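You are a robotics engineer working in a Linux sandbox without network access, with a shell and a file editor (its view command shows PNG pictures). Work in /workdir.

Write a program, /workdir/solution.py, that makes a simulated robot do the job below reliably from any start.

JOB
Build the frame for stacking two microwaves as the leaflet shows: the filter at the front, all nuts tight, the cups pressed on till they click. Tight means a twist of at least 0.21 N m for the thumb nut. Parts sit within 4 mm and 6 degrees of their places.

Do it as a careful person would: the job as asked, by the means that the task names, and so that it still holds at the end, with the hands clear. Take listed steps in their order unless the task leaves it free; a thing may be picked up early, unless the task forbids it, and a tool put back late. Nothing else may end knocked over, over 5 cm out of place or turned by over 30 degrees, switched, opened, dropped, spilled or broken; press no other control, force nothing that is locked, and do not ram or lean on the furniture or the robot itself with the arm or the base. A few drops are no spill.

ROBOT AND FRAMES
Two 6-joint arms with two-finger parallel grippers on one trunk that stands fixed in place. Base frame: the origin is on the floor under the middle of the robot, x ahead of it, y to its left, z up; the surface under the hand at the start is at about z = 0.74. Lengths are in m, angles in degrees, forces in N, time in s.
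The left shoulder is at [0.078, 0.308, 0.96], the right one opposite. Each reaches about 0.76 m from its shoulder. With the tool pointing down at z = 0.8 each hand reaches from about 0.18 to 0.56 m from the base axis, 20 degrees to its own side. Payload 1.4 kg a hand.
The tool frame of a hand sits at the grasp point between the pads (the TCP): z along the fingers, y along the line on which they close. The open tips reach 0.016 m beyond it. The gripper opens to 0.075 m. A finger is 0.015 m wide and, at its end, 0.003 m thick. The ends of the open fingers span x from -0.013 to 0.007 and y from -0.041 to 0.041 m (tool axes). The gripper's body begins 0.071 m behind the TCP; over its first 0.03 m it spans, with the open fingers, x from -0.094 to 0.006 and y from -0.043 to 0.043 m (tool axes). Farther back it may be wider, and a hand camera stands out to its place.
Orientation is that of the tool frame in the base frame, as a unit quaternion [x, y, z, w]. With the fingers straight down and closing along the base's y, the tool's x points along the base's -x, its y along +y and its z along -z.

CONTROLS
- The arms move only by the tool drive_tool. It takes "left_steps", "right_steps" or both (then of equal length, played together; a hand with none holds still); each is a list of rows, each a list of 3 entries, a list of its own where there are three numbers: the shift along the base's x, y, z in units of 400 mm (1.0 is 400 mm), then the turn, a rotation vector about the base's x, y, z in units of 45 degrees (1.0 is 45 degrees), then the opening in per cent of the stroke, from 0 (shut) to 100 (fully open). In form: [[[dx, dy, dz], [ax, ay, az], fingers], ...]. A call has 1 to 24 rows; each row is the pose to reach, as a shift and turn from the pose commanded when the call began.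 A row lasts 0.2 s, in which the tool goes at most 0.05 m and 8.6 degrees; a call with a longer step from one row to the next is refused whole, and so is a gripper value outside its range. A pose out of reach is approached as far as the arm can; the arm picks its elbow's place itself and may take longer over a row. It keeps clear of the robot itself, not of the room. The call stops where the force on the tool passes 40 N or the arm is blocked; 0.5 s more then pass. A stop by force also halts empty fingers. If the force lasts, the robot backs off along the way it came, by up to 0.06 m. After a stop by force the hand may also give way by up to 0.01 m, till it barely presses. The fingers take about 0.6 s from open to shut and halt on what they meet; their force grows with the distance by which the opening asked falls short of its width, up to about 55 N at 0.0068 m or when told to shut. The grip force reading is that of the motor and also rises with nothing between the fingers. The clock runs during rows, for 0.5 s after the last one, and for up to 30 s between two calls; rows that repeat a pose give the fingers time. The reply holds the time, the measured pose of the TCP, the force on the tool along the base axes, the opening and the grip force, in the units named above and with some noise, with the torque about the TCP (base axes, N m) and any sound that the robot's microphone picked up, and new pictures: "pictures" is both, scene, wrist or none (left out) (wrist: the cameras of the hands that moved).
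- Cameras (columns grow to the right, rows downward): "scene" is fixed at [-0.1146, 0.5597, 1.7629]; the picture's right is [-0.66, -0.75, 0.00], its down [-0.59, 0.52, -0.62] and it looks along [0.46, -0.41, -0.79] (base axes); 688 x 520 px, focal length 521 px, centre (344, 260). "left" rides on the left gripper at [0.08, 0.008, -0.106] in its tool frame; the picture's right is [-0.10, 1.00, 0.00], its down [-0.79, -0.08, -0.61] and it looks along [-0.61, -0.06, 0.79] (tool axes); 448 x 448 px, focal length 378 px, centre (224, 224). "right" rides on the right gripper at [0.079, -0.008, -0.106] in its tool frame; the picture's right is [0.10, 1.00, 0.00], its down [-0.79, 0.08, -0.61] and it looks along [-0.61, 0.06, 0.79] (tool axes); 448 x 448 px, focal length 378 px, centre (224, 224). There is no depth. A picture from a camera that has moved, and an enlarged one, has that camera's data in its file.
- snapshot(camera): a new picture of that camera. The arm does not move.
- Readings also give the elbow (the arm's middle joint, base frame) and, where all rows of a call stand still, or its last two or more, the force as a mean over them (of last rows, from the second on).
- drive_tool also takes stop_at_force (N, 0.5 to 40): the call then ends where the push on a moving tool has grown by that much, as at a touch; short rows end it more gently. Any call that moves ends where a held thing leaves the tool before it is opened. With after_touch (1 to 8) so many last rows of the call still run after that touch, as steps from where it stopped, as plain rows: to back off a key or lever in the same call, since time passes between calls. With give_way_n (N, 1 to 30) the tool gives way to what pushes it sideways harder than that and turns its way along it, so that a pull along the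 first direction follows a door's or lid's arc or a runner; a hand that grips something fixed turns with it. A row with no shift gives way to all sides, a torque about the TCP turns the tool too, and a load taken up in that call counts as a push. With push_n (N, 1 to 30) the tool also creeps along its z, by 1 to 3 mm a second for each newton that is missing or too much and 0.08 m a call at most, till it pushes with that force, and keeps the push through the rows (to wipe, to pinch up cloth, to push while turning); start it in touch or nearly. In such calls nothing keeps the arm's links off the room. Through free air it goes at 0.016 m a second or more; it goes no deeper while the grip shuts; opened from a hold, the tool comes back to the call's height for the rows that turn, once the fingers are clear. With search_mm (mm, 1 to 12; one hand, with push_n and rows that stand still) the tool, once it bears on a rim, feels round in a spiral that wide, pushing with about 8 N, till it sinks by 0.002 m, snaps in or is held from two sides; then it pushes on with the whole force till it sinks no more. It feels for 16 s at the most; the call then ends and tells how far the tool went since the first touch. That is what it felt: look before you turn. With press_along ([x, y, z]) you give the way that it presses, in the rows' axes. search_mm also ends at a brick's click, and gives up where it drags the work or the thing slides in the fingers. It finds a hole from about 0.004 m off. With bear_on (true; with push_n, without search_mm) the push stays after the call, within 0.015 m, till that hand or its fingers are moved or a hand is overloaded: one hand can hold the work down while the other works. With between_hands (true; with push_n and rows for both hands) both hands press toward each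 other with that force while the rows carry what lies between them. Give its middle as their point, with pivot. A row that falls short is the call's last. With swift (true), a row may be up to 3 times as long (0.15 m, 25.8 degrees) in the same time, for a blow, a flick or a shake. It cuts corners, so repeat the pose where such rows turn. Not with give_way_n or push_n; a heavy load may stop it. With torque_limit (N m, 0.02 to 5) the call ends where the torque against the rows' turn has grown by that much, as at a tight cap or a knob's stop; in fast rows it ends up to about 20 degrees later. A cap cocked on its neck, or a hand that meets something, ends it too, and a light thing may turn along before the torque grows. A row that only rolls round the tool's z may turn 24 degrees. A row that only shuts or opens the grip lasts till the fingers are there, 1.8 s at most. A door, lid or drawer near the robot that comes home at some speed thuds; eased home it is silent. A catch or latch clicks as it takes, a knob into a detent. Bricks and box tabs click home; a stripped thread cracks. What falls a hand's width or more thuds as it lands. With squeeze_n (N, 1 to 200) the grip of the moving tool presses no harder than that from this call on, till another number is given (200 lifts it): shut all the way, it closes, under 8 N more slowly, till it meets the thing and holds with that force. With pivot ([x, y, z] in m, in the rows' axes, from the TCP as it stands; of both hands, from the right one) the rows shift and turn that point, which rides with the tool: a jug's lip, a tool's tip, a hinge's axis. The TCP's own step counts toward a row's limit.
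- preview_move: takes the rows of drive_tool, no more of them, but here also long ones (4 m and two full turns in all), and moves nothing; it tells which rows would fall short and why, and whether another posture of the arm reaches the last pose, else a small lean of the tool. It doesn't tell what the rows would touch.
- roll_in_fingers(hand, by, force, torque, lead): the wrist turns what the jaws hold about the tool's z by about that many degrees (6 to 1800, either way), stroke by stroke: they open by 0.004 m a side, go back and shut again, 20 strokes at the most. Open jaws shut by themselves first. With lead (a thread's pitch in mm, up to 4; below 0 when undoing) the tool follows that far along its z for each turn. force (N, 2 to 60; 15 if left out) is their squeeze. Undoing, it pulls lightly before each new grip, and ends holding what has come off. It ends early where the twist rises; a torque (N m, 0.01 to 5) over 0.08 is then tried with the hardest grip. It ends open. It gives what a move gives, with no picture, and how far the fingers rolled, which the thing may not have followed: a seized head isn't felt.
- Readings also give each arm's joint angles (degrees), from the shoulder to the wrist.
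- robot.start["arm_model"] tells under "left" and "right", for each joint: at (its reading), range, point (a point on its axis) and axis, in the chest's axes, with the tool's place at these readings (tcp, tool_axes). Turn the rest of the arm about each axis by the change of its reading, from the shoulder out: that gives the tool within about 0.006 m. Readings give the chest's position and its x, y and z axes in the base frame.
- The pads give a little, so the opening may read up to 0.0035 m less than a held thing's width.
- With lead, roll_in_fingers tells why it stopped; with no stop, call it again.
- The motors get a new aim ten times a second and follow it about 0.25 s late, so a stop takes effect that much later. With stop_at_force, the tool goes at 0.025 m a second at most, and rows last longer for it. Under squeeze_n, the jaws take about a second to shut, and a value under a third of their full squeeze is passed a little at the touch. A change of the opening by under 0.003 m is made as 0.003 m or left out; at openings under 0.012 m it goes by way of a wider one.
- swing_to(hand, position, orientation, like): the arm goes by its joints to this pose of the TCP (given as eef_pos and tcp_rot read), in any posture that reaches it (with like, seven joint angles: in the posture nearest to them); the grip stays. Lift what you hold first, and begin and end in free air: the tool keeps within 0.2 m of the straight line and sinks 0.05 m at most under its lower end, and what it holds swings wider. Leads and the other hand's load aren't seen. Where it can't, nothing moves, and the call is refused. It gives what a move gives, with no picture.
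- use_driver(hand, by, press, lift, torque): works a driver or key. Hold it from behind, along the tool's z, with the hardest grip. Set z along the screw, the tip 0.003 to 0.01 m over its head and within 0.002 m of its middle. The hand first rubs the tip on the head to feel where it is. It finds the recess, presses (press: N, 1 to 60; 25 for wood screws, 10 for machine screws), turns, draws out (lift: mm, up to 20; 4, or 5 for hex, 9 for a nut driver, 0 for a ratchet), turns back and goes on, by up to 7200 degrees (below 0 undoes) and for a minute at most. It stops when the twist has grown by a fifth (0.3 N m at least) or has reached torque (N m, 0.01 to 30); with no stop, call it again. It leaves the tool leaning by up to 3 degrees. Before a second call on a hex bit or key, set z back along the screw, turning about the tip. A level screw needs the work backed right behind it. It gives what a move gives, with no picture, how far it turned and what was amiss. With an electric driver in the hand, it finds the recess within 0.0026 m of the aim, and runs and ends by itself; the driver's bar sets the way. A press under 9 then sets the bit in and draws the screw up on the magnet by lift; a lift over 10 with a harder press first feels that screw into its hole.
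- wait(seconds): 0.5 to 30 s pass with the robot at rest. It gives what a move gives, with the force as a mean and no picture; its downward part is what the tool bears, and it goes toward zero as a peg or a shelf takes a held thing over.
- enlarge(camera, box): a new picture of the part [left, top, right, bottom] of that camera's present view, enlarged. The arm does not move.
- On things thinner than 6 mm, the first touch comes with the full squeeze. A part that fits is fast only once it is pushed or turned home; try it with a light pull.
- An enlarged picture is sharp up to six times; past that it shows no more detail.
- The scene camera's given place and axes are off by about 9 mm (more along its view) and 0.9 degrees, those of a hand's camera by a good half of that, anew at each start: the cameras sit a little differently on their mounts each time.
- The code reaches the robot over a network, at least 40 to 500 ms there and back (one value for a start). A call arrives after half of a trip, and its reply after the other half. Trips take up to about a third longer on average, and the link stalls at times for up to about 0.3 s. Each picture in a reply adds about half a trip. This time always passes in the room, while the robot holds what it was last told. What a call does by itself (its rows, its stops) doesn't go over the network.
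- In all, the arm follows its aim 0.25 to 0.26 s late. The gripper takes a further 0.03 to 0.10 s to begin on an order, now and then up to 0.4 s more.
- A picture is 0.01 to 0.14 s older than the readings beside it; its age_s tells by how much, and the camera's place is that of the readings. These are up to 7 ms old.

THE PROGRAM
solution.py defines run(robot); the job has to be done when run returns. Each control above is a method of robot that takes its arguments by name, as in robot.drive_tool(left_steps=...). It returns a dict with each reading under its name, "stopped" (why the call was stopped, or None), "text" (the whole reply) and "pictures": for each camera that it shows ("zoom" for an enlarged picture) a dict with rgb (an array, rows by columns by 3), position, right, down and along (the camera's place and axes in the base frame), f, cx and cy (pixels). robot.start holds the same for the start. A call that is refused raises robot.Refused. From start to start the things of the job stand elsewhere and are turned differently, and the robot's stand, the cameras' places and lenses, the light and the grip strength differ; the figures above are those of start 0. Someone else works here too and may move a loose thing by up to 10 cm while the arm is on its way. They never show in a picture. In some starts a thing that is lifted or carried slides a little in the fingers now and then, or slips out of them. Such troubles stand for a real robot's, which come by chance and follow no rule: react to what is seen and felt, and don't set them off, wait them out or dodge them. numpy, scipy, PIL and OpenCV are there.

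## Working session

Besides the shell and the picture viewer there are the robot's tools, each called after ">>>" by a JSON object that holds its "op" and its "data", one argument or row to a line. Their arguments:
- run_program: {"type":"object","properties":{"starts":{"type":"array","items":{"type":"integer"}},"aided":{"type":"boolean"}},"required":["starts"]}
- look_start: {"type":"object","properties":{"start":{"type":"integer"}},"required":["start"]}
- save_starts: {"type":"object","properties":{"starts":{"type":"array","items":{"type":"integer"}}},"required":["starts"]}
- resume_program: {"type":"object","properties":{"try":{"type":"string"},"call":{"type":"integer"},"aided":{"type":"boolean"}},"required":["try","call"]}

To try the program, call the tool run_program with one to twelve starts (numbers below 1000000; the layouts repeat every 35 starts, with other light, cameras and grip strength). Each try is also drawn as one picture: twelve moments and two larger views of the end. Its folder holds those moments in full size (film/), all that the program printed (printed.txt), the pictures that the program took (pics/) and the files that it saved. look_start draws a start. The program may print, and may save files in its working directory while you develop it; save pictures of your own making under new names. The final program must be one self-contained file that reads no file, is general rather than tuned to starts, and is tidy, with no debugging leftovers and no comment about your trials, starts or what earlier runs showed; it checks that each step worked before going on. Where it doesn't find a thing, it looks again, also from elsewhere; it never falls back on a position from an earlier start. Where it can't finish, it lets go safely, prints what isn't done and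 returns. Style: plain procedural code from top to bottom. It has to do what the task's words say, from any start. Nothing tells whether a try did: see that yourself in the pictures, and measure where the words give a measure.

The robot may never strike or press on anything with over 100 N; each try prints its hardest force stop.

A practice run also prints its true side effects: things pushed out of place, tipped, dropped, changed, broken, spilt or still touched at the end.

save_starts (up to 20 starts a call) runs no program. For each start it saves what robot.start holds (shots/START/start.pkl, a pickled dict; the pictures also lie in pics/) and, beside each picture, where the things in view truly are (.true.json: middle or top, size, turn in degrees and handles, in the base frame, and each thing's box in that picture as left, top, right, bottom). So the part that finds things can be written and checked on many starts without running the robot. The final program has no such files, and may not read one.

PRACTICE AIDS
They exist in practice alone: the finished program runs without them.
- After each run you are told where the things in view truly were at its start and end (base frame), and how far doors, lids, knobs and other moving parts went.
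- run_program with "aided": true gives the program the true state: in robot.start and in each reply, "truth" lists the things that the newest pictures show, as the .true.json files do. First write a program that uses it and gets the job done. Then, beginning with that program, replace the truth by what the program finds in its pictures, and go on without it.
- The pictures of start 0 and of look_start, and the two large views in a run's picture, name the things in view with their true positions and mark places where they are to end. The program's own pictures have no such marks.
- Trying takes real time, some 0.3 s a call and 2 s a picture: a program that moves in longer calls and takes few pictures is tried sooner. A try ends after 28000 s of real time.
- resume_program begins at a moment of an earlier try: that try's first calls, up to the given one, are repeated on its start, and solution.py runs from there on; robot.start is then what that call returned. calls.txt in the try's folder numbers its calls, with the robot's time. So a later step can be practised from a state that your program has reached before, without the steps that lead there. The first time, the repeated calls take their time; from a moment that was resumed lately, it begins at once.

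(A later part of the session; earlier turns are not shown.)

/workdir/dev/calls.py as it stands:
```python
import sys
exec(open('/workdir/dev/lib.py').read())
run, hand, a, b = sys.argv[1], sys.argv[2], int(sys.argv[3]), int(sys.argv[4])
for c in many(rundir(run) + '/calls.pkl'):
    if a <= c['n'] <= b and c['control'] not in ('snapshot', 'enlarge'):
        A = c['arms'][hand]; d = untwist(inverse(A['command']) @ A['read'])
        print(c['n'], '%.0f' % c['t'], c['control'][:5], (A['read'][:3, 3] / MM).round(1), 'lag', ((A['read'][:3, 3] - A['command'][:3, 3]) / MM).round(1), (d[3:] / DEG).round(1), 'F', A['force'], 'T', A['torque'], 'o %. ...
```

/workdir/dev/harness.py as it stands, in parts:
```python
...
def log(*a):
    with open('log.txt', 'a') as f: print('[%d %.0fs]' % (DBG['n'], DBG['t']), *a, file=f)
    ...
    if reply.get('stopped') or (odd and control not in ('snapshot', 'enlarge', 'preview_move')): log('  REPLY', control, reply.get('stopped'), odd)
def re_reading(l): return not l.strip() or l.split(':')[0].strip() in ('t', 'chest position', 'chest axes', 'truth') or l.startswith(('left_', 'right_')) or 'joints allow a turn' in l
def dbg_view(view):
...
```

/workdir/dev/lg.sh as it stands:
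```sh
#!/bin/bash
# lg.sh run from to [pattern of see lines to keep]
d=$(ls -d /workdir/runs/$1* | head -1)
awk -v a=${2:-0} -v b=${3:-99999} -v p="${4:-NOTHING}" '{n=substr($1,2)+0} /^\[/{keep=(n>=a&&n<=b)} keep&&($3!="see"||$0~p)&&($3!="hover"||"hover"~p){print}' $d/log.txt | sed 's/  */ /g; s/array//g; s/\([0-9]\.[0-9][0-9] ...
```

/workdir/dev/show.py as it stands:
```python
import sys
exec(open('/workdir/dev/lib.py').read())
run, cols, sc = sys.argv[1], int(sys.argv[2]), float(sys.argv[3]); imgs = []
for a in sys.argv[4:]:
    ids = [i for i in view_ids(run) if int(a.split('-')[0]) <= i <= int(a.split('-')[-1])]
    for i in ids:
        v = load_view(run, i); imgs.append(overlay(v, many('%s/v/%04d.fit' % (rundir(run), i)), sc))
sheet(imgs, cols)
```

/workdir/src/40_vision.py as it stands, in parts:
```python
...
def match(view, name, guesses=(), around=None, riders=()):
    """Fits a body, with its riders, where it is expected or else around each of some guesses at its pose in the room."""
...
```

>>> {"op": "run_program", "data": {
  "starts": [0,2,3,4,7,8,12,16],
  "aided": true
}}

```text
start 0: the program ran to its end; ended at 766 s after 520 calls; force stops 0; side effects: none; picture: runs/034_start0/film.png
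truly, at the start (base frame, m): stacking plate middle [0.495, 0.01, 0.781], turned -89.0 degrees; air filter middle [0.263, 0.022, 0.772], turned -94.0 degrees; short vent panel middle [0.488, 0.4, 0.772], turned 0.0 degrees; top rail middle [0.497, 0.325, 0.768], turned -90.0 degrees; rear stop middle [0.444, 0.512, 0.772], turned -13.0 degrees; corner pillar middle [0.485, 0.642, 0.765], turned 26.0 degrees; corner pillar middle [0.642, 0.497, 0.765], turned -77.0 degrees; long vent panel middle [0.706, -0.015, 0.772], turned -93.0 degrees; short vent panel middle [0.506, -0.382, 0.772], turned -2.0 degrees; top rail middle [0.518, -0.307, 0.768], turned -92.0 degrees; rear stop middle [0.259, -0.616, 0.764], turned -58.0 degrees; corner pillar middle [0.284, -0.382, 0.765], turned 95.0 degrees; corner pillar middle [0.461, -0.655, 0.765], turned 165.0 degrees; thumb nut middle [0.318, 0.565, 0.755], turned -48.0 degrees; foot cup middle [0.502, 0.556, 0.757], turned -90.0 degrees; thumb nut middle [0.394, 0.549, 0.755], turned 10.0 degrees
truly, at the end (base frame, m): stacking plate middle [0.495, 0.01, 0.781], turned -89.0 degrees; air filter middle [0.263, 0.022, 0.772], turned -94.0 degrees; short vent panel middle [0.488, 0.4, 0.772], turned 0.0 degrees; top rail middle [0.497, 0.325, 0.768], turned -90.0 degrees; rear stop middle [0.444, 0.512, 0.772], turned -13.0 degrees; corner pillar middle [0.62, 0.243, 0.769], turned -89.0 degrees; long vent panel middle [0.626, 0.014, 0.768], turned -89.0 degrees; short vent panel middle [0.506, -0.382, 0.772], turned -2.0 degrees; top rail middle [0.518, -0.307, 0.768], turned -92.0 degrees; rear stop middle [0.259, -0.616, 0.764], turned -58.0 degrees; corner pillar middle [0.371, -0.223, 0.769], turned 92.0 degrees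; corner pillar middle [0.631, -0.216, 0.769], turned -88.0 degrees; thumb nut middle [0.318, 0.565, 0.755], turned -48.0 degrees; foot cup middle [0.502, 0.556, 0.757], turned -90.0 degrees; thumb nut middle [0.394, 0.549, 0.755], turned 10.0 degrees; foot cup middle [0.502, 0.486, 0.757], turned -90.0 degrees

start 2: the program ran to its end; ended at 714 s after 485 calls; force stops 0; side effects: none; picture: runs/034_start2/film.png
truly, at the start (base frame, m): stacking plate middle [0.449, -0.008, 0.781], turned -90.0 degrees; air filter middle [0.212, -0.106, 0.772], turned -91.0 degrees; short vent panel middle [0.395, 0.383, 0.772], turned 3.0 degrees; top rail middle [0.408, 0.308, 0.768], turned -87.0 degrees; rear stop middle [0.695, 0.276, 0.764], turned -124.0 degrees; corner pillar middle [0.24, 0.462, 0.765], turned -68.0 degrees; corner pillar middle [0.35, 0.683, 0.765], turned -157.0 degrees; long vent panel middle [0.666, 0.004, 0.772], turned -80.0 degrees; short vent panel middle [0.487, -0.41, 0.772], turned -2.0 degrees; top rail middle [0.498, -0.335, 0.768], turned -92.0 degrees; rear stop middle [0.597, -0.553, 0.764], turned -91.0 degrees; corner pillar middle [0.275, -0.642, 0.765], turned -1.0 degrees; corner pillar middle [0.686, -0.455, 0.765], turned 177.0 degrees; thumb nut middle [0.362, 0.559, 0.755], turned -99.0 degrees; foot cup middle [0.501, 0.544, 0.757], turned -92.0 degrees; thumb nut middle [0.411, 0.545, 0.755], turned -92.0 degrees
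truly, at the end (base frame, m): stacking plate middle [0.449, -0.008, 0.781], turned -90.0 degrees; air filter middle [0.212, -0.106, 0.772], turned -91.0 degrees; short vent panel middle [0.395, 0.383, 0.772], turned 3.0 degrees; top rail middle [0.408, 0.308, 0.768], turned -87.0 degrees; rear stop middle [0.695, 0.276, 0.764], turned -124.0 degrees; corner pillar middle [0.579, 0.223, 0.769], turned -180.0 degrees; corner pillar middle [0.318, 0.222, 0.769], turned -180.0 degrees; long vent panel middle [0.666, 0.004, 0.772], turned -80.0 degrees; short vent panel middle [0.487, -0.41, 0.772], turned -2.0 degrees; top rail middle [0.498, -0.335, 0.768], turned -92.0 degrees; rear stop middle [0.597, -0.553, 0.764], turned -91.0 degrees; corner pillar middle [0.58, -0.237, 0.769], turned -1.0 degrees; corner pillar middle [0.686, -0.455, 0.765], turned 177.0 degrees; thumb nut middle [0.362, 0.559, 0.755], turned -99.0 degrees; foot cup middle [0.501, 0.544, 0.757], turned -92.0 degrees; thumb nut middle [0.411, 0.545, 0.755], turned -92.0 degrees

start 3: the program ran to its end; ended at 539 s after 337 calls; force stops 0; side effects: none; picture: runs/034_start3/film.png
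truly, at the start (base frame, m): stacking plate middle [0.45, 0.118, 0.781], turned -91.0 degrees; air filter middle [0.217, 0.097, 0.772], turned -94.0 degrees; short vent panel middle [0.438, 0.503, 0.772], turned -1.0 degrees; top rail middle [0.446, 0.427, 0.768], turned -91.0 degrees; rear stop middle [0.534, 0.652, 0.772], turned -46.0 degrees; corner pillar middle [0.232, 0.554, 0.765], turned -104.0 degrees; corner pillar middle [0.33, 0.759, 0.765], turned -15.0 degrees; long vent panel middle [0.67, 0.14, 0.772], turned -89.0 degrees; short vent panel middle [0.465, -0.281, 0.772], turned -3.0 degrees; top rail middle [0.477, -0.206, 0.768], turned -93.0 degrees; rear stop middle [0.313, -0.279, 0.747], turned 168.0 degrees; corner pillar middle [0.359, -0.519, 0.765], turned 147.0 degrees; corner pillar middle [0.748, -0.264, 0.765], turned 10.0 degrees; thumb nut middle [0.31, 0.645, 0.755], turned -91.0 degrees; foot cup middle [0.446, 0.658, 0.757], turned -127.0 degrees; thumb nut middle [0.375, 0.644, 0.755], turned -91.0 degrees
truly, at the end (base frame, m): stacking plate middle [0.45, 0.118, 0.781], turned -91.0 degrees; air filter middle [0.217, 0.097, 0.772], turned -94.0 degrees; short vent panel middle [0.438, 0.503, 0.772], turned -1.0 degrees; top rail middle [0.446, 0.427, 0.768], turned -91.0 degrees; rear stop middle [0.534, 0.652, 0.772], turned -46.0 degrees; corner pillar middle [0.583, 0.347, 0.769], turned -91.0 degrees; corner pillar middle [0.323, 0.35, 0.769], turned -1.0 degrees; long vent panel middle [0.67, 0.14, 0.772], turned -89.0 degrees; short vent panel middle [0.465, -0.281, 0.772], turned -3.0 degrees; top rail middle [0.477, -0.206, 0.768], turned -93.0 degrees; corner pillar middle [0.578, -0.113, 0.769], turned 179.0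 degrees; corner pillar middle [0.748, -0.264, 0.765], turned 10.0 degrees; thumb nut middle [0.31, 0.645, 0.755], turned -91.0 degrees; foot cup middle [0.446, 0.658, 0.757], turned -127.0 degrees; thumb nut middle [0.375, 0.644, 0.755], turned -91.0 degrees; foot cup middle [0.464, 0.575, 0.757], turned -91.0 degrees

start 4: the program ran to its end; ended at 628 s after 422 calls; force stops 0; side effects: none; picture: runs/034_start4/film.png
truly, at the start (base frame, m): stacking plate middle [0.425, -0.01, 0.781], turned -89.0 degrees; air filter middle [0.223, -0.045, 0.772], turned -92.0 degrees; short vent panel middle [0.442, 0.386, 0.772], turned -2.0 degrees; top rail middle [0.448, 0.31, 0.768], turned -92.0 degrees; rear stop middle [0.585, 0.562, 0.764], turned 7.0 degrees; corner pillar middle [0.613, 0.462, 0.765], turned 73.0 degrees; corner pillar middle [0.354, 0.623, 0.765], turned -34.0 degrees; long vent panel middle [0.67, -0.067, 0.772], turned -85.0 degrees; short vent panel middle [0.33, -0.41, 0.772], turned -2.0 degrees; top rail middle [0.341, -0.336, 0.768], turned -92.0 degrees; rear stop middle [0.626, -0.424, 0.764], turned 81.0 degrees; corner pillar middle [0.652, -0.507, 0.765], turned 153.0 degrees; corner pillar middle [0.625, -0.607, 0.765], turned 95.0 degrees; thumb nut middle [0.238, 0.51, 0.747], turned 91.0 degrees; foot cup middle [0.453, 0.54, 0.757], turned -90.0 degrees; thumb nut middle [0.349, 0.544, 0.756], turned -27.0 degrees
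truly, at the end (base frame, m): stacking plate middle [0.425, -0.01, 0.781], turned -89.0 degrees; air filter middle [0.223, -0.045, 0.772], turned -92.0 degrees; short vent panel middle [0.442, 0.386, 0.772], turned -2.0 degrees; top rail middle [0.448, 0.31, 0.768], turned -92.0 degrees; rear stop middle [0.585, 0.562, 0.764], turned 7.0 degrees; corner pillar middle [0.55, 0.223, 0.769], turned 91.0 degrees; corner pillar middle [0.29, 0.217, 0.769], turned 2.0 degrees; long vent panel middle [0.67, -0.067, 0.772], turned -85.0 degrees; short vent panel middle [0.33, -0.41, 0.772], turned -2.0 degrees; top rail middle [0.341, -0.336, 0.768], turned -92.0 degrees; corner pillar middle [0.56, -0.237, 0.769], turned -179.0 degrees; corner pillar middle [0.625, -0.607, 0.765], turned 95.0 degrees; thumb nut middle [0.238, 0.51, 0.747], turned 91.0 degrees; foot cup middle [0.453, 0.54, 0.757], turned -90.0 degrees; thumb nut middle [0.349, 0.544, 0.756], turned -27.0 degrees; foot cup middle [0.453, 0.47, 0.757], turned -90.0 degrees

start 7: the program ran to its end; ended at 1342 s after 856 calls; force stops 0; side effects: none; picture: runs/034_start7/film.png
truly, at the start (base frame, m): stacking plate middle [0.394, 0.052, 0.781], turned -87.0 degrees; air filter middle [0.185, 0.109, 0.772], turned -89.0 degrees; short vent panel middle [0.372, 0.461, 0.772], turned 1.0 degrees; top rail middle [0.382, 0.386, 0.768], turned -89.0 degrees; rear stop middle [0.29, 0.685, 0.764], turned -68.0 degrees; corner pillar middle [0.157, 0.506, 0.765], turned 172.0 degrees; corner pillar middle [0.447, 0.686, 0.765], turned -119.0 degrees; long vent panel middle [0.639, 0.078, 0.772], turned -93.0 degrees; short vent panel middle [0.379, -0.342, 0.772], turned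 -1.0 degrees; top rail middle [0.388, -0.267, 0.768], turned -91.0 degrees; rear stop middle [0.656, -0.177, 0.764], turned 142.0 degrees; corner pillar middle [0.47, -0.564, 0.765], turned 6.0 degrees; corner pillar middle [0.329, -0.602, 0.765], turned 80.0 degrees; thumb nut middle [0.229, 0.603, 0.755], turned -152.0 degrees; foot cup middle [0.403, 0.59, 0.757], turned -90.0 degrees; thumb nut middle [0.313, 0.587, 0.755], turned -90.0 degrees
truly, at the end (base frame, m): stacking plate middle [0.394, 0.052, 0.781], turned -87.0 degrees; air filter middle [0.185, 0.109, 0.772], turned -89.0 degrees; short vent panel middle [0.382, 0.281, 0.768], turned 3.0 degrees; top rail middle [0.382, 0.386, 0.768], turned -89.0 degrees; rear stop middle [0.29, 0.685, 0.764], turned -68.0 degrees; corner pillar middle [0.512, 0.288, 0.769], turned -178.0 degrees; corner pillar middle [0.253, 0.275, 0.769], turned 92.0 degrees; long vent panel middle [0.524, 0.057, 0.768], turned -87.0 degrees; short vent panel middle [0.406, -0.178, 0.768], turned 3.0 degrees; top rail middle [0.388, -0.267, 0.768], turned -91.0 degrees; rear stop middle [0.656, -0.177, 0.764], turned 142.0 degrees; corner pillar middle [0.275, -0.185, 0.769], turned 92.0 degrees; corner pillar middle [0.535, -0.172, 0.769], turned 92.0 degrees; thumb nut middle [0.229, 0.603, 0.755], turned -152.0 degrees; foot cup middle [0.403, 0.59, 0.757], turned -90.0 degrees; thumb nut middle [0.313, 0.587, 0.755], turned -90.0 degrees

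start 8: the program ran to its end; ended at 787 s after 474 calls; force stops 0; side effects: none; picture: runs/034_start8/film.png
truly, at the start (base frame, m): stacking plate middle [0.477, 0.05, 0.781], turned -89.0 degrees; air filter middle [0.272, -0.027, 0.772], turned -87.0 degrees; short vent panel middle [0.525, 0.439, 0.772], turned 0.0 degrees; top rail middle [0.534, 0.364, 0.768], turned -90.0 degrees; rear stop middle [0.709, 0.533, 0.764], turned -145.0 degrees; corner pillar middle [0.315, 0.603, 0.773], turned 104.0 degrees; corner pillar middle [0.324, 0.459, 0.765], turned -28.0 degrees; long vent panel middle [0.713, 0.064, 0.772], turned -89.0 degrees; short vent panel middle [0.609, -0.339, 0.772], turned -1.0 degrees; top rail middle [0.618, -0.264, 0.768], turned -91.0 degrees; rear stop middle [0.521, -0.534, 0.764], turned 1.0 degrees; corner pillar middle [0.685, -0.465, 0.765], turned 71.0 degrees; corner pillar middle [0.353, -0.548, 0.765], turned -164.0 degrees; thumb nut middle [0.364, 0.67, 0.755], turned -6.0 degrees; foot cup middle [0.506, 0.621, 0.757], turned -102.0 degrees; thumb nut middle [0.43, 0.64, 0.756], turned -134.0 degrees
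truly, at the end (base frame, m): stacking plate middle [0.477, 0.05, 0.781], turned -89.0 degrees; short vent panel middle [0.525, 0.439, 0.772], turned 0.0 degrees; top rail middle [0.534, 0.364, 0.768], turned -90.0 degrees; rear stop middle [0.709, 0.533, 0.764], turned -145.0 degrees; corner pillar middle [0.344, 0.278, 0.769], turned 91.0 degrees; corner pillar middle [0.604, 0.282, 0.769], turned 1.0 degrees; long vent panel middle [0.713, 0.064, 0.772], turned -89.0 degrees; short vent panel middle [0.609, -0.339, 0.772], turned -1.0 degrees; top rail middle [0.618, -0.264, 0.768], turned -91.0 degrees; rear stop middle [0.521, -0.534, 0.764], turned 1.0 degrees; corner pillar middle [0.685, -0.465, 0.765], turned 71.0 degrees; corner pillar middle [0.61, -0.178, 0.769], turned -179.0 degrees; thumb nut middle [0.364, 0.67, 0.755], turned -6.0 degrees; foot cup middle [0.506, 0.621, 0.757], turned -102.0 degrees; thumb nut middle [0.43, 0.64, 0.756], turned -134.0 degrees; foot cup middle [0.491, 0.553, 0.757], turned -102.0 degrees

start 12: the program ran to its end; ended at 798 s after 449 calls; force stops 0; side effects: none; picture: runs/034_start12/film.png
truly, at the start (base frame, m): stacking plate middle [0.49, 0.092, 0.781], turned -88.0 degrees; air filter middle [0.267, 0.011, 0.772], turned -92.0 degrees; short vent panel middle [0.469, 0.492, 0.772], turned 1.0 degrees; top rail middle [0.478, 0.417, 0.768], turned -89.0 degrees; rear stop middle [0.546, 0.557, 0.772], turned -27.0 degrees; corner pillar middle [0.326, 0.775, 0.765], turned 120.0 degrees; corner pillar middle [0.511, 0.732, 0.765], turned 46.0 degrees; long vent panel middle [0.717, 0.067, 0.772], turned -92.0 degrees; short vent panel middle [0.504, -0.295, 0.772],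 turned -1.0 degrees; top rail middle [0.514, -0.22, 0.768], turned -91.0 degrees; rear stop middle [0.441, -0.526, 0.764], turned -141.0 degrees; corner pillar middle [0.503, -0.545, 0.765], turned 13.0 degrees; corner pillar middle [0.72, -0.464, 0.765], turned 8.0 degrees; thumb nut middle [0.275, 0.635, 0.755], turned -165.0 degrees; foot cup middle [0.454, 0.628, 0.757], turned -89.0 degrees; thumb nut middle [0.374, 0.64, 0.755], turned 36.0 degrees
truly, at the end (base frame, m): stacking plate middle [0.49, 0.092, 0.781], turned -88.0 degrees; air filter middle [0.267, 0.011, 0.772], turned -92.0 degrees; short vent panel middle [0.469, 0.492, 0.772], turned 1.0 degrees; top rail middle [0.478, 0.417, 0.768], turned -89.0 degrees; rear stop middle [0.546, 0.557, 0.772], turned -27.0 degrees; corner pillar middle [0.352, 0.318, 0.769], turned -88.0 degrees; corner pillar middle [0.612, 0.327, 0.769], turned 2.0 degrees; long vent panel middle [0.717, 0.067, 0.772], turned -92.0 degrees; short vent panel middle [0.504, -0.295, 0.772], turned -1.0 degrees; top rail middle [0.514, -0.22, 0.768], turned -91.0 degrees; rear stop middle [0.441, -0.526, 0.764], turned -141.0 degrees; corner pillar middle [0.627, -0.133, 0.769], turned 2.0 degrees; corner pillar middle [0.72, -0.464, 0.765], turned 8.0 degrees; thumb nut middle [0.275, 0.635, 0.755], turned -165.0 degrees; foot cup middle [0.454, 0.628, 0.757], turned -89.0 degrees; thumb nut middle [0.374, 0.64, 0.755], turned 36.0 degrees

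start 16: the program ran to its end; ended at 1134 s after 687 calls; force stops 2, the hardest at 45 N; side effects: none; picture: runs/034_start16/film.png
truly, at the start (base frame, m): stacking plate middle [0.374, -0.004, 0.781], turned -91.0 degrees; air filter middle [0.175, -0.062, 0.772], turned -93.0 degrees; short vent panel middle [0.499, 0.393, 0.772], turned 0.0 degrees; top rail middle [0.507, 0.318, 0.768], turned -90.0 degrees; rear stop middle [0.154, 0.513, 0.764], turned -173.0 degrees; corner pillar middle [0.223, 0.347, 0.765], turned -120.0 degrees; corner pillar middle [0.602, 0.469, 0.765], turned 166.0 degrees; long vent panel middle [0.613, -0.015, 0.772], turned -84.0 degrees; short vent panel middle [0.36, -0.402, 0.772], turned -3.0 degrees; top rail middle [0.373, -0.327, 0.768], turned -93.0 degrees; corner pillar middle [0.174, -0.529, 0.765], turned -63.0 degrees; corner pillar middle [0.484, -0.587, 0.769], turned -125.0 degrees; thumb nut middle [0.248, 0.537, 0.755], turned -90.0 degrees; foot cup middle [0.403, 0.54, 0.757], turned -90.0 degrees; thumb nut middle [0.313, 0.537, 0.755], turned -90.0 degrees; foot cup middle [0.403, 0.47, 0.757], turned -90.0 degrees
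truly, at the end (base frame, m): stacking plate middle [0.375, -0.004, 0.781], turned -91.0 degrees; air filter middle [0.175, -0.064, 0.772], turned -89.0 degrees; short vent panel middle [0.377, 0.226, 0.768], turned 0.0 degrees; top rail middle [0.507, 0.318, 0.768], turned -90.0 degrees; rear stop middle [0.154, 0.513, 0.764], turned -173.0 degrees; corner pillar middle [0.506, 0.224, 0.769], turned -90.0 degrees; corner pillar middle [0.247, 0.227, 0.769], turned 89.0 degrees; long vent panel middle [0.505, -0.007, 0.768], turned -91.0 degrees; short vent panel middle [0.371, -0.234, 0.768], turned -1.0 degrees; top rail middle [0.373, -0.327, 0.768], turned -93.0 degrees; rear stop middle [0.389, -0.608, 0.764], turned -138.0 degrees; corner pillar middle [0.502, -0.236, 0.769], turned -91.0 degrees; thumb nut middle [0.248, 0.537, 0.755], turned -90.0 degrees; foot cup middle [0.403, 0.54, 0.757], turned -90.0 degrees; thumb nut middle [0.313, 0.537, 0.755], turned -90.0 degrees; foot cup middle [0.403, 0.47, 0.757], turned -90.0 degrees
```

```bash
cd /workdir && cat > dev/sum.py <<'EOF'
import sys, glob, re, collections
for d in sorted(glob.glob('/workdir/runs/%s*' % sys.argv[1]), key=lambda d: int(d.split('start')[1])):
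    L = open(d + '/log.txt').read().split('\n'); out = []; last = None; rep = 0; ck = ''
    for l in L:
        m = re.match(r'\[(\d+) (\d+)s\] +(.*)', l)
        if not m:
            if re.match(r'\S*(Error|Refused)', l): out.append(l[:120])
            continue
        n, t, x = m.groups(); e = None
        if x.startswith('CHECKPOINT'): ck = '%s@%s %ss r%s' % (' '.join(x.split()[1:-2]), n, t, x.split()[-1]); step = x.split()[1]
        elif x.startswith('SETBACK'): e = x[8:].replace('the ', '').replace('a ', '', 1)
        elif x.startswith('REPLY') and 'snap' not in x and 'grown by' not in x: e = 'R:' + re.sub(r"[\[\]']|drive_tool|None|REPLY", '', x).strip()[:45]
        elif x.startswith(('ALL DONE', 'FAILED')): e = x[:8]
        if e and e == last: rep += 1; out[-1] = re.sub(r' x\d+$', '', out[-1]) + ' x%d' % (rep + 1)
        elif e: out.append('%s %s' % (n, e)); last = e; rep = 0
    print(d.split('/')[-1], '|', ck, '|', '; '.join(out[-int(sys.argv[2]) if len(sys.argv) > 2 else 0:]))
EOF
python3 dev/sum.py 034
```

```text
034_start0 | 5 long vent@446 693s r633 | 271 R:stopped in row 5 (right hand): the held thing; 273 pillar slipped out of fingers; 457 short vent is not where it was x8; 520 FAILED T
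034_start2 | 3 pillar@298 442s r403 | 268 pillar is not where it was x9; 485 FAILED T
034_start3 | 3 pillar@211 347s r329 | 111 stop is out of reach x5; 146 pillar is not where it was x5; 337 pillar is out of reach x5; 337 FAILED T
034_start4 | 3 pillar@239 369s r369 | 209 pillar is not where it was x10; 422 FAILED T
034_start7 | 7 short vent@508 821s r804 | 127 stop is out of reach x5; 199 R:stopped in row 6 (right hand): the held thing; 201 pillar slipped out of fingers; 282 R:stopped in row 6 (left hand): the held thing ; 284 long vent slipped out of fingers; 463 short vent is not where it was; 517 R:"left hand out of reach, approached as far as x6; 530 fingers missed filter; 559 R:"left hand out of reach, approached as far as x5; 568 fingers missed filter; 597 R:"left hand out of reach, approached as far as x6; 610 fingers missed filter; 639 R:"left hand out of reach, approached as far as x9; 664 fingers missed filter; 693 R:"left hand out of reach, approached as far as x7; 710 fingers missed filter; 739 R:"left hand out of reach, approached as far as x5; 748 fingers missed filter; 777 R:"left hand out of reach, approached as far as x7; 798 R:stopped in row 2 (left hand): the arm was blo x2; 800 R:stops so far: 2 x3; 802 fingers missed filter; 803 R:swing_to  stops so far: 2; 804 R:stops so far: 2; 805 R:wait  stops so far: 2; 807 R:stops so far: 2; 808 R:wait  stops so far: 2; 810 R:stops so far: 2; 811 R:wait  stops so far: 2; 813 R:stops so far: 2 x2; 815 R:wait  stops so far: 2; 817 R:stops so far: 2; 818 R:wait  stops so far: 2; 820 R:stops so far: 2; 821 R:wait  stops so far: 2; 823 R:stops so far: 2 x2; 825 R:wait  stops so far: 2; 827 R:stops so far: 2; 828 R:wait  stops so far: 2; 830 R:stops so far: 2; 831 R:"left hand out of reach, approached as far as; 832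 R:wait  stops so far: 2; 834 R:swing_to  stops so far: 2; 835 R:"left hand out of reach, approached as far as; 836 R:wait  stops so far: 2; 838 R:swing_to  stops so far: 2; 839 R:"left hand out of reach, approached as far as; 840 R:wait  stops so far: 2; 842 R:swing_to  stops so far: 2; 843 R:"left hand out of reach, approached as far as; 844 R:wait  stops so far: 2; 846 R:swing_to  stops so far: 2; 847 R:"left hand out of reach, approached as far as; 848 R:wait  stops so far: 2; 850 R:"left hand out of reach, approached as far as x4; 854 R:stops so far: 2 x3; 856 fingers missed filter; 856 FAILED T
034_start8 | 3 pillar@365 631s r592 | 187 pillar is not where it was; 195 R:stopped in row 6 (right hand): the held thing; 197 pillar slipped out of fingers; 205 pillar is not where it was; 316 pillar does not go in; 369 pillar is not where it was x8; 474 FAILED T
034_start12 | 3 pillar@349 632s r554 | 258 R:stopped in row 9 (left hand): the held thing ; 260 pillar slipped out of fingers; 301 pillar is not where it was x9; 449 FAILED T
034_start16 | 7 short vent@536 861s r974 | 238 long vent is not where it was; 405 long vent does not go in; 546 R:"left hand out of reach, approached as far as x2; 551 R:stopped in row 3 (left hand): the force on th; 552 R:stops so far: 1, the hardest at 45 N x3; 555 R:wait  stops so far: 1, the hardest at 45 N; 556 filter slipped out of fingers; 557 R:swing_to  stops so far: 1, the hardest at 45 ; 558 R:stops so far: 1, the hardest at 45 N; 559 R:wait  stops so far: 1, the hardest at 45 N; 561 R:stops so far: 1, the hardest at 45 N; 562 R:wait  stops so far: 1, the hardest at 45 N; 564 R:stops so far: 1, the hardest at 45 N; 565 R:wait  stops so far: 1, the hardest at 45 N; 567 R:stops so far: 1, the hardest at 45 N x2; 569 R:wait  stops so far: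 1, the hardest at 45 N; 571 R:stops so far: 1, the hardest at 45 N; 572 R:wait  stops so far: 1, the hardest at 45 N; 574 R:stops so far: 1, the hardest at 45 N; 575 R:wait  stops so far: 1, the hardest at 45 N; 577 R:stops so far: 1, the hardest at 45 N; 578 R:wait  stops so far: 1, the hardest at 45 N; 580 R:stops so far: 1, the hardest at 45 N x2; 582 R:wait  stops so far: 1, the hardest at 45 N; 584 R:stops so far: 1, the hardest at 45 N x2; 586 R:wait  stops so far: 1, the hardest at 45 N; 588 R:"left hand out of reach, approached as far as; 589 R:stops so far: 1, the hardest at 45 N; 590 R:stopped in row 8 (left hand): the force on th; 591 R:stops so far: 2, the hardest at 45 N x4; 594 fingers missed filter; 595 R:swing_to  stops so far: 2, the hardest at 45 ; 596 R:stops so far: 2, the hardest at 45 N; 597 R:wait  stops so far: 2, the hardest at 45 N; 599 R:stops so far: 2, the hardest at 45 N; 600 R:wait  stops so far: 2, the hardest at 45 N; 602 R:stops so far: 2, the hardest at 45 N; 603 R:wait  stops so far: 2, the hardest at 45 N; 605 R:stops so far: 2, the hardest at 45 N x2; 607 R:wait  stops so far: 2, the hardest at 45 N; 609 R:stops so far: 2, the hardest at 45 N; 610 R:wait  stops so far: 2, the hardest at 45 N; 612 R:stops so far: 2, the hardest at 45 N; 613 R:wait  stops so far: 2, the hardest at 45 N; 615 R:stops so far: 2, the hardest at 45 N; 616 R:wait  stops so far: 2, the hardest at 45 N; 618 R:stops so far: 2, the hardest at 45 N x2; 620 R:wait  stops so far: 2, the hardest at 45 N; 621 filter is out of reach; 622 R:stops so far: 2, the hardest at 45 N x2; 624 R:wait  stops so far: 2, the hardest at 45 N; 626 R:stops so far: 2, the hardest at 45 N x2; 628 R:wait  stops so far: 2, the hardest at 45 N; 629 filter is out of reach; 630 R:stops so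 far: 2, the hardest at 45 N x2; 632 R:wait  stops so far: 2, the hardest at 45 N; 634 R:stops so far: 2, the hardest at 45 N x2; 636 R:wait  stops so far: 2, the hardest at 45 N; 638 R:stops so far: 2, the hardest at 45 N; 639 R:wait  stops so far: 2, the hardest at 45 N; 641 R:stops so far: 2, the hardest at 45 N; 642 R:wait  stops so far: 2, the hardest at 45 N; 644 R:stops so far: 2, the hardest at 45 N; 645 R:wait  stops so far: 2, the hardest at 45 N; 647 R:stops so far: 2, the hardest at 45 N x2; 649 R:wait  stops so far: 2, the hardest at 45 N; 651 R:stops so far: 2, the hardest at 45 N; 652 R:wait  stops so far: 2, the hardest at 45 N; 654 R:stops so far: 2, the hardest at 45 N; 655 R:wait  stops so far: 2, the hardest at 45 N; 657 R:stops so far: 2, the hardest at 45 N; 658 R:wait  stops so far: 2, the hardest at 45 N; 660 R:stops so far: 2, the hardest at 45 N x2; 662 R:wait  stops so far: 2, the hardest at 45 N; 663 filter is out of reach; 664 R:stops so far: 2, the hardest at 45 N x2; 666 R:wait  stops so far: 2, the hardest at 45 N; 668 R:stops so far: 2, the hardest at 45 N x2; 670 R:wait  stops so far: 2, the hardest at 45 N; 671 filter is out of reach; 672 R:stops so far: 2, the hardest at 45 N x2; 674 R:wait  stops so far: 2, the hardest at 45 N; 676 R:stops so far: 2, the hardest at 45 N x2; 678 R:wait  stops so far: 2, the hardest at 45 N; 679 filter is out of reach; 680 R:stops so far: 2, the hardest at 45 N x2; 682 R:wait  stops so far: 2, the hardest at 45 N; 684 R:stops so far: 2, the hardest at 45 N x2; 686 R:wait  stops so far: 2, the hardest at 45 N; 687 filter is out of reach; 687 FAILED T
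```

```bash
cd /workdir && sed -i "s/or 'joints allow a turn' in l/or 'joints allow a turn' in l or l.startswith('stops so far')/" dev/harness.py && python3 - <<'EOF'
s=open('dev/sum.py').read()
s=s.replace("'grown by' not in x:","'grown by' not in x and not re.search(r\"None \\['stops so far[^']*'\\]\", x):").replace("'; '.join(out[-int(sys.argv[2]) if len(sys.argv) > 2 else 0:]))","'; '.join(out[:int(sys.argv[2]) if len(sys.argv) > 2 else 9]), '...%d' % len(out))")
s=s.replace(".strip()[:45]",".replace('stopped in row ','').replace(' hand','').replace('the ','').strip()[:30]")
open('dev/sum.py','w').write(s)
EOF
bash dev/lg.sh 034_start2 296 345 "pillar" | head -30; grep PARTS runs/034_start2/log.txt | cut -c1-900
```

```text
[297 441s] see 0297 right pillar 1 OK sup 1.00 n 208 sur 0.8 (-0.24 0.51 2.05 | -0.14 0.21 -0.33) 
[297 441s] see 0297 right pillar 1 OK sup 1.00 n 209 sur 0.1 (-0.09 -0.00 0.10 | 0.00 0.00 -0.01) rank 0
[297 441s] SEATED? pillar 1 True [[2.7, 0.1, 2.7]] 0.95
[298 442s] CHECKPOINT 3 pillar real 403
[308 461s] see 0308 right pillar 2 BAD sup 0.77 n 78 sur 1.8 (1.10 7.15 -5.07 | 2.64 -0.92 4.17) new ['0.88', '0.74'] share 1.00 seen 0.50 beside 0.00
[308 461s] see 0308 right pillar 2 BAD sup 0.80 n 79 sur 1.4 (-2.64 -0.41 -2.17 | -3.68 8.27 -4.25) new ['0.98', '0.86'] share 1.00 seen 0.50 beside 0
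[308 461s] see 0308 right pillar 2 BAD sup 0.52 n 61 sur 0.9 (2.14 -3.45 0.76 | 1.27 -0.36 3.16) new ['0.98', '0.83'] share 1.00 seen 0.50 beside 0.03
[311 466s] see 0311 right pillar 2 BAD sup 0.50 n 94 sur 1.0 (2.00 4.24 0.71 | -2.60 0.76 0.29) new ['0.55', '0.50'] share 0.50 seen 0.50 beside 0.00
[311 466s] see 0311 right pillar 2 BAD sup 0.45 n 117 sur 0.9 (-0.90 0.69 0.20 | -5.02 4.43 1.53) new ['0.74', '0.69'] share 0.84 seen 1.00 beside 0.0
[311 466s] see 0311 right pillar 2 OK sup 0.96 n 120 sur 1.1 (4.23 -3.00 0.60 | -2.44 1.07 -0.42) new ['0.89', '0.73'] share 1.00 seen 1.00 beside 0.0
[311 466s] grasp pillar 2 8 3.5 ('right', 'steep 45', 40, ([ 0., 0., 22.]), ([-16., 71., 50., 16., 81., -9.]))
[315 473s] see 0315 right pillar 2 BAD sup 1.00 n 153 sur 0.9 (0.64 0.06 3.45 | 0.93 -4.11 -1.58) new ['1.05', '0.97'] share 1.00 seen 0.50 beside 0.0
[315 473s] see 0315 right pillar 2 BAD sup 0.74 n 211 sur 1.5 (-0.78 -6.84 1.53 | -1.90 2.02 2.71) new ['1.02', '0.84'] share 1.00 seen 0.50 beside 0.
[315 473s] see 0315 right pillar 2 BAD sup 1.00 n 151 sur 1.0 (3.45 -0.15 1.54 | -3.38 -0.36 -4.84) new ['1.03', '0.94'] share 1.00 seen 0.50 beside 0
[315 473s] see 0315 right pillar 2 BAD sup 1.00 n 148 sur 1.4 (-5.70 0.07 3.31 | 0.07 3.91 -2.78) new ['1.02', '0.89'] share 1.00 seen 0.50 beside 0.0
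[315 473s] see 0315 right pillar 2 BAD sup 0.33 n 255 sur 1.0 (0.19 -0.36 -1.95 | 3.85 6.17 -1.82) new ['0.66', '0.61'] share 0.88 seen 0.89 beside 0.
[315 473s] see 0315 right pillar 2 BAD sup 0.39 n 259 sur 0.5 (1.86 1.41 0.16 | -0.00 1.92 -0.68) new ['0.61', '0.56'] share 0.80 seen 1.00 beside 0.1
[315 473s] SETBACK a pillar is not where it was
[327 490s] see 0327 right pillar 2 BAD sup 0.50 n 130 sur 1.2 (-0.68 3.30 0.69 | 5.55 3.56 -3.55) new ['0.56', '0.45'] share 0.33 seen 0.77 beside 0.0
[327 490s] see 0327 right pillar 2 BAD sup 0.51 n 139 sur 1.5 (1.76 -0.82 5.82 | -5.77 -3.06 2.54) new ['0.63', '0.51'] share 0.38 seen 0.38 beside 0.
[330 493s] see 0330 right pillar 2 BAD sup 0.54 n 142 sur 1.5 (3.30 4.47 -1.76 | -4.40 -5.66 1.18) new ['0.73', '0.70'] share 0.77 seen 1.00 beside 0.
[330 493s] see 0330 right pillar 2 OK sup 0.85 n 129 sur 1.2 (0.28 -0.64 1.26 | 2.14 8.98 -1.27) new ['0.85', '0.81'] share 1.00 seen 0.89 beside 0.00
[330 493s] grasp pillar 2 8 3.3 ('right', 'steep 45', 40, ([ 0., 0., 22.]), ([-16., 70., 53., 14., 81., -9.]))
[333 498s] see 0333 right pillar 2 BAD sup 1.00 n 157 sur 0.8 (-1.12 3.22 1.78 | 1.36 1.69 1.88) new ['1.06', '0.97'] share 1.00 seen 0.52 beside 0.00
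[333 498s] see 0333 right pillar 2 BAD sup 1.00 n 155 sur 1.2 (-4.07 1.49 3.07 | 1.70 2.85 2.51) new ['1.04', '0.95'] share 1.00 seen 0.52 beside 0.00
[333 498s] see 0333 right pillar 2 BAD sup 1.00 n 154 sur 2.0 (9.75 0.60 1.95 | 0.29 0.09 -2.70) new ['0.96', '0.91'] share 1.00 seen 0.52 beside 0.00
[333 498s] see 0333 right pillar 2 BAD sup 0.54 n 185 sur 1.5 (-5.15 -0.23 -1.77 | -3.27 6.67 4.80) new ['0.80', '0.70'] share 1.00 seen 0.77 beside 0
[333 498s] see 0333 right pillar 2 BAD sup 0.40 n 233 sur 1.9 (-0.86 -0.60 -2.30 | -1.45 -9.86 10.66) new ['0.74', '0.68'] share 0.95 seen 1.00 beside
[333 498s] SETBACK a pillar is not where it was
[345 514s] see 0345 right pillar 2 BAD sup 0.97 n 71 sur 1.6 (-4.00 0.18 -3.14 | 0.68 -8.30 -6.19) new ['0.85', '0.83'] share 1.00 seen 0.52 beside 0.
[107 146s] PARTS [3, 4, 4, 2] cup 1 [488, -476, 758] T1; cup 2 [469, -546, 758] T1; cup 3 [516, 471, 755] T1; cup 4 [519, 541, 755] T1; filter 1 [227, -108, 769] T0; long vent 1 [682, -1, 771] T0; nut 1 [315, -543, 754] T3; nut 2 [379, -544, 756] T1; nut 3 [380, 557, 753] T1; nut 4 [429, 542, 753] T2; pillar 1 [289, -649, 768] T1; pillar 2 [703, -462, 767] T0; pillar 3 [367, 680, 766] T0; plate [464, -12, 740] T0; rail 1 [410, 304, 765] T0; rail 2 [500, -340, 767] T0; short vent 1 [413, 379, 770] T0; short vent 2 [503, -416, 773] T0; stop 1 [614, -560, 767] T1; stop 2 [713, 273, 761] T1
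```

```bash
cd /workdir && python3 dev/show.py 034_start2 3 1 308 311 315
```

```text
(no output)
```

View /workdir/m.png

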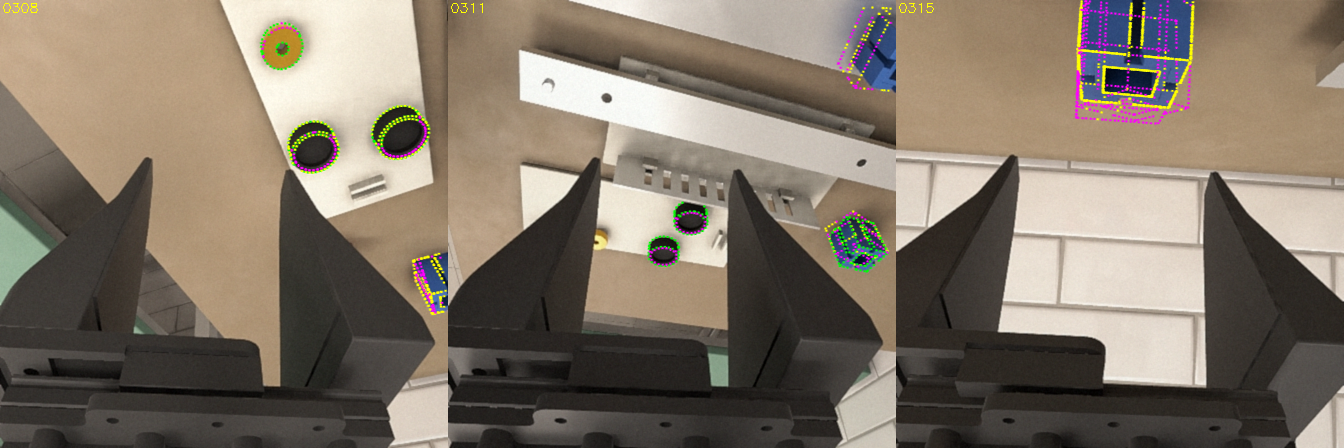

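```bash
cd /workdir && bash dev/lg.sh 034_start0 446 466 "short" | head -12; echo; bash dev/lg.sh 034_start0 262 300 "NOTHING" | head -14; python3 dev/calls.py 034_start0 right 266 273; echo;  bash dev/lg.sh 034_start7 508 530 | head -16;  python3 dev/show.py 034_start0 3 1 448-457
```

```text
[446 693s] CHECKPOINT 5 long vent real 633
[450 701s] see 0450 left short vent 1 OK sup 0.85 n 315 sur 2.6 (-0.37 5.95 -0.05 | 3.62 -0.05 -0.27) 
[453 704s] see 0453 left short vent 1 OK sup 0.84 n 224 sur 4.5 (-0.05 -0.08 0.54 | 0.69 0.14 0.02) 
[453 704s] grasp short vent 1 22 0.4 ('left', 'steep 9', 3, ([ 2., 0., 18.]), ([-12., 47., 83., 42., 93., -12.]))
[457 707s] see 0457 left short vent 1 BAD sup 0.44 n 385 sur 2.9 (0.70 0.06 -1.51 | 0.04 -1.00 -0.18) 
[457 707s] SETBACK a short vent is not where it was
[460 710s] see 0460 left short vent 1 OK sup 0.52 n 344 sur 1.4 (0.09 0.22 0.86 | 0.05 0.05 -0.01) 
[463 713s] see 0463 left short vent 1 OK sup 0.78 n 256 sur 1.2 (0.24 -0.02 -1.09 | 0.10 0.17 -0.01) 
[463 713s] grasp short vent 1 22 0.4 ('left', 'steep 8', 3, ([ 2., 0., 18.]), ([-12., 48., 83., 42., 93., -12.]))
[466 716s] see 0466 left short vent 1 BAD sup 0.48 n 375 sur 6.9 (1.49 0.09 -4.33 | 0.02 -2.53 -0.32) 
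[466 716s] SETBACK a short vent is not where it was

[262 385s] CHECKPOINT 2 pillar real 332
[262 385s] grasp pillar 1 8 1.7 ('right', 'steep 30', 40, ([ 0., 0., 15.]), ([ -9., 6., 157., 4., 118., 73.]))
[266 392s] grasp pillar 1 8 1.4 ('right', 'steep 29', 40, ([ 0., -0., 15.]), ([ -8., 8., 151., 15., 119., 74.]))
[270 402s] closed pillar 1 39.8 of 40.0 26.1 (1.46 -0.04 1.75 | 0.51 0.09 -0.29)
[271 404s] REPLY drive_tool stopped in row 5 (right hand): the held thing left the tool; the commanded pose is now the measured one ['stopped in row 5
[271 404s] lifted [0. 0. 0.] [ 1.56 0.23 -45.17] [ 1.7 -1.3 -1. ]
[273 405s] SETBACK a pillar slipped out of the fingers
[273 405s] grasp pillar 2 8 1.5 ('right', 'steep 29', 40, ([ 0., 0., 15.]), ([-37., 62., 60., 47., 118., 65.]))
[278 412s] grasp pillar 1 8 1.4 ('right', 'steep 29', 40, ([ 0., 0., 15.]), ([-37., 61., 62., 46., 118., 65.]))
[283 424s] closed pillar 1 39.8 of 40.0 26.9 (-0.43 -2.79 3.66 | 0.73 -0.03 -0.04)
[284 426s] lifted [ -3.65 1.56 -12.57] [-3.70 -0.01 -5.63] [-0.4 0.2 -3.1]
[289 432s] FOLLOW 0.58 0.67 n 52 (1.53 -1.39 -0.07 | -0.03 0.01 0.09)
[289 432s] FOLLOW 0.58 0.73 n 15 (-12.77 9.10 -0.02 | -0.01 0.00 -1.13)
[293 437s] FOLLOW 0.66 0.75 n 28 (-1.70 -5.78 -0.49 | 0.00 0.05 -0.54)
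267 396 drive [ 280.6 -377.3  827.4] lag [-1.1 -0.  -0. ] [-0.3  0.5  0.1] F [-1.5 -0.6 -0.5] T [0.01, -0.02, -0.03] o 54.0 0.0
268 398 drive [ 277.1 -376.4  781. ] lag [1.3 0.4 2.4] [-0.9  0.3  0.2] F [-0.3 -0.2  0.7] T [0.04, 0.02, 0.01] o 54.0 0.1
269 401 drive [ 279.7 -377.5  780.1] lag [2.3 0.2 1.1] [-0.3  0.4 -0.2] F [-0.5  0.5  1.8] T [0.03, 0.06, -0.01] o 54.0 0.1
270 402 drive [ 279.5 -377.2  779.5] lag [2.1 0.5 0.5] [-0.2  0.3 -0. ] F [-0.4 -1.4  0.9] T [0.08, 0.02, 0.0] o 39.8 26.1
271 404 drive [ 282.6 -377.2  832.6] lag [ -2.4  -0.1 -48.7] [ 0.6  0.2 -0.5] F [ 1.7 -1.3 -1. ] T [0.06, -0.01, 0.03] o 24.9 0.0
272 405 wait [ 282.4 -377.9  832.4] lag [-0.2 -0.7 -0.2] [0.1 0.1 0.2] F [ 1.3  0.6 -0.2] T [-0.03, -0.01, -0.02] o 0.0 34.7

[508 821s] CHECKPOINT 7 short vent real 804
[515 831s] grasp filter 1 22 6.1 ('left', 'steep 18', 3, ([ 0., 0., 23.]), ([ 52., 25., 124., 43., 75., -38.]))
[517 836s] REPLY drive_tool None ["left hand out of reach, approached as far as the arm can: row 10 (row 10: the arm would meet the robot's body; shor
[519 837s] grasp filter 1 22 6.0 ('left', 'steep 21', 3, ([ 0., 0., 23.]), ([ 52., 26., 122., 46., 73., -39.]))
[521 840s] REPLY drive_tool None ["left hand out of reach, approached as far as the arm can: row 1 (row 1: the arm would meet the robot's body; short 
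[523 841s] grasp filter 1 22 6.0 ('left', 'steep 21', 3, ([ 0., 0., 23.]), ([ 52., 26., 122., 46., 73., -39.]))
[524 844s] REPLY drive_tool None ["left hand out of reach, approached as far as the arm can: row 1 (row 1: the arm would meet the robot's body; short 
[525 844s] REPLY drive_tool None ["left hand out of reach, approached as far as the arm can: row 1 (row 1: the arm would meet the robot's body; short 
[526 845s] REPLY drive_tool None ["left hand out of reach, approached as far as the arm can: row 1 (row 1: the arm would meet the robot's body; short 
[527 846s] REPLY drive_tool None ["left hand out of reach, approached as far as the arm can: row 1 (row 1: the arm would meet the robot's body; short 
[528 848s] closed filter 1 0.0 of 3.0 37.9 (16.50 -15.61 -60.15 | -2.51 0.59 -6.09)
[530 851s] SETBACK the fingers missed a filter
```

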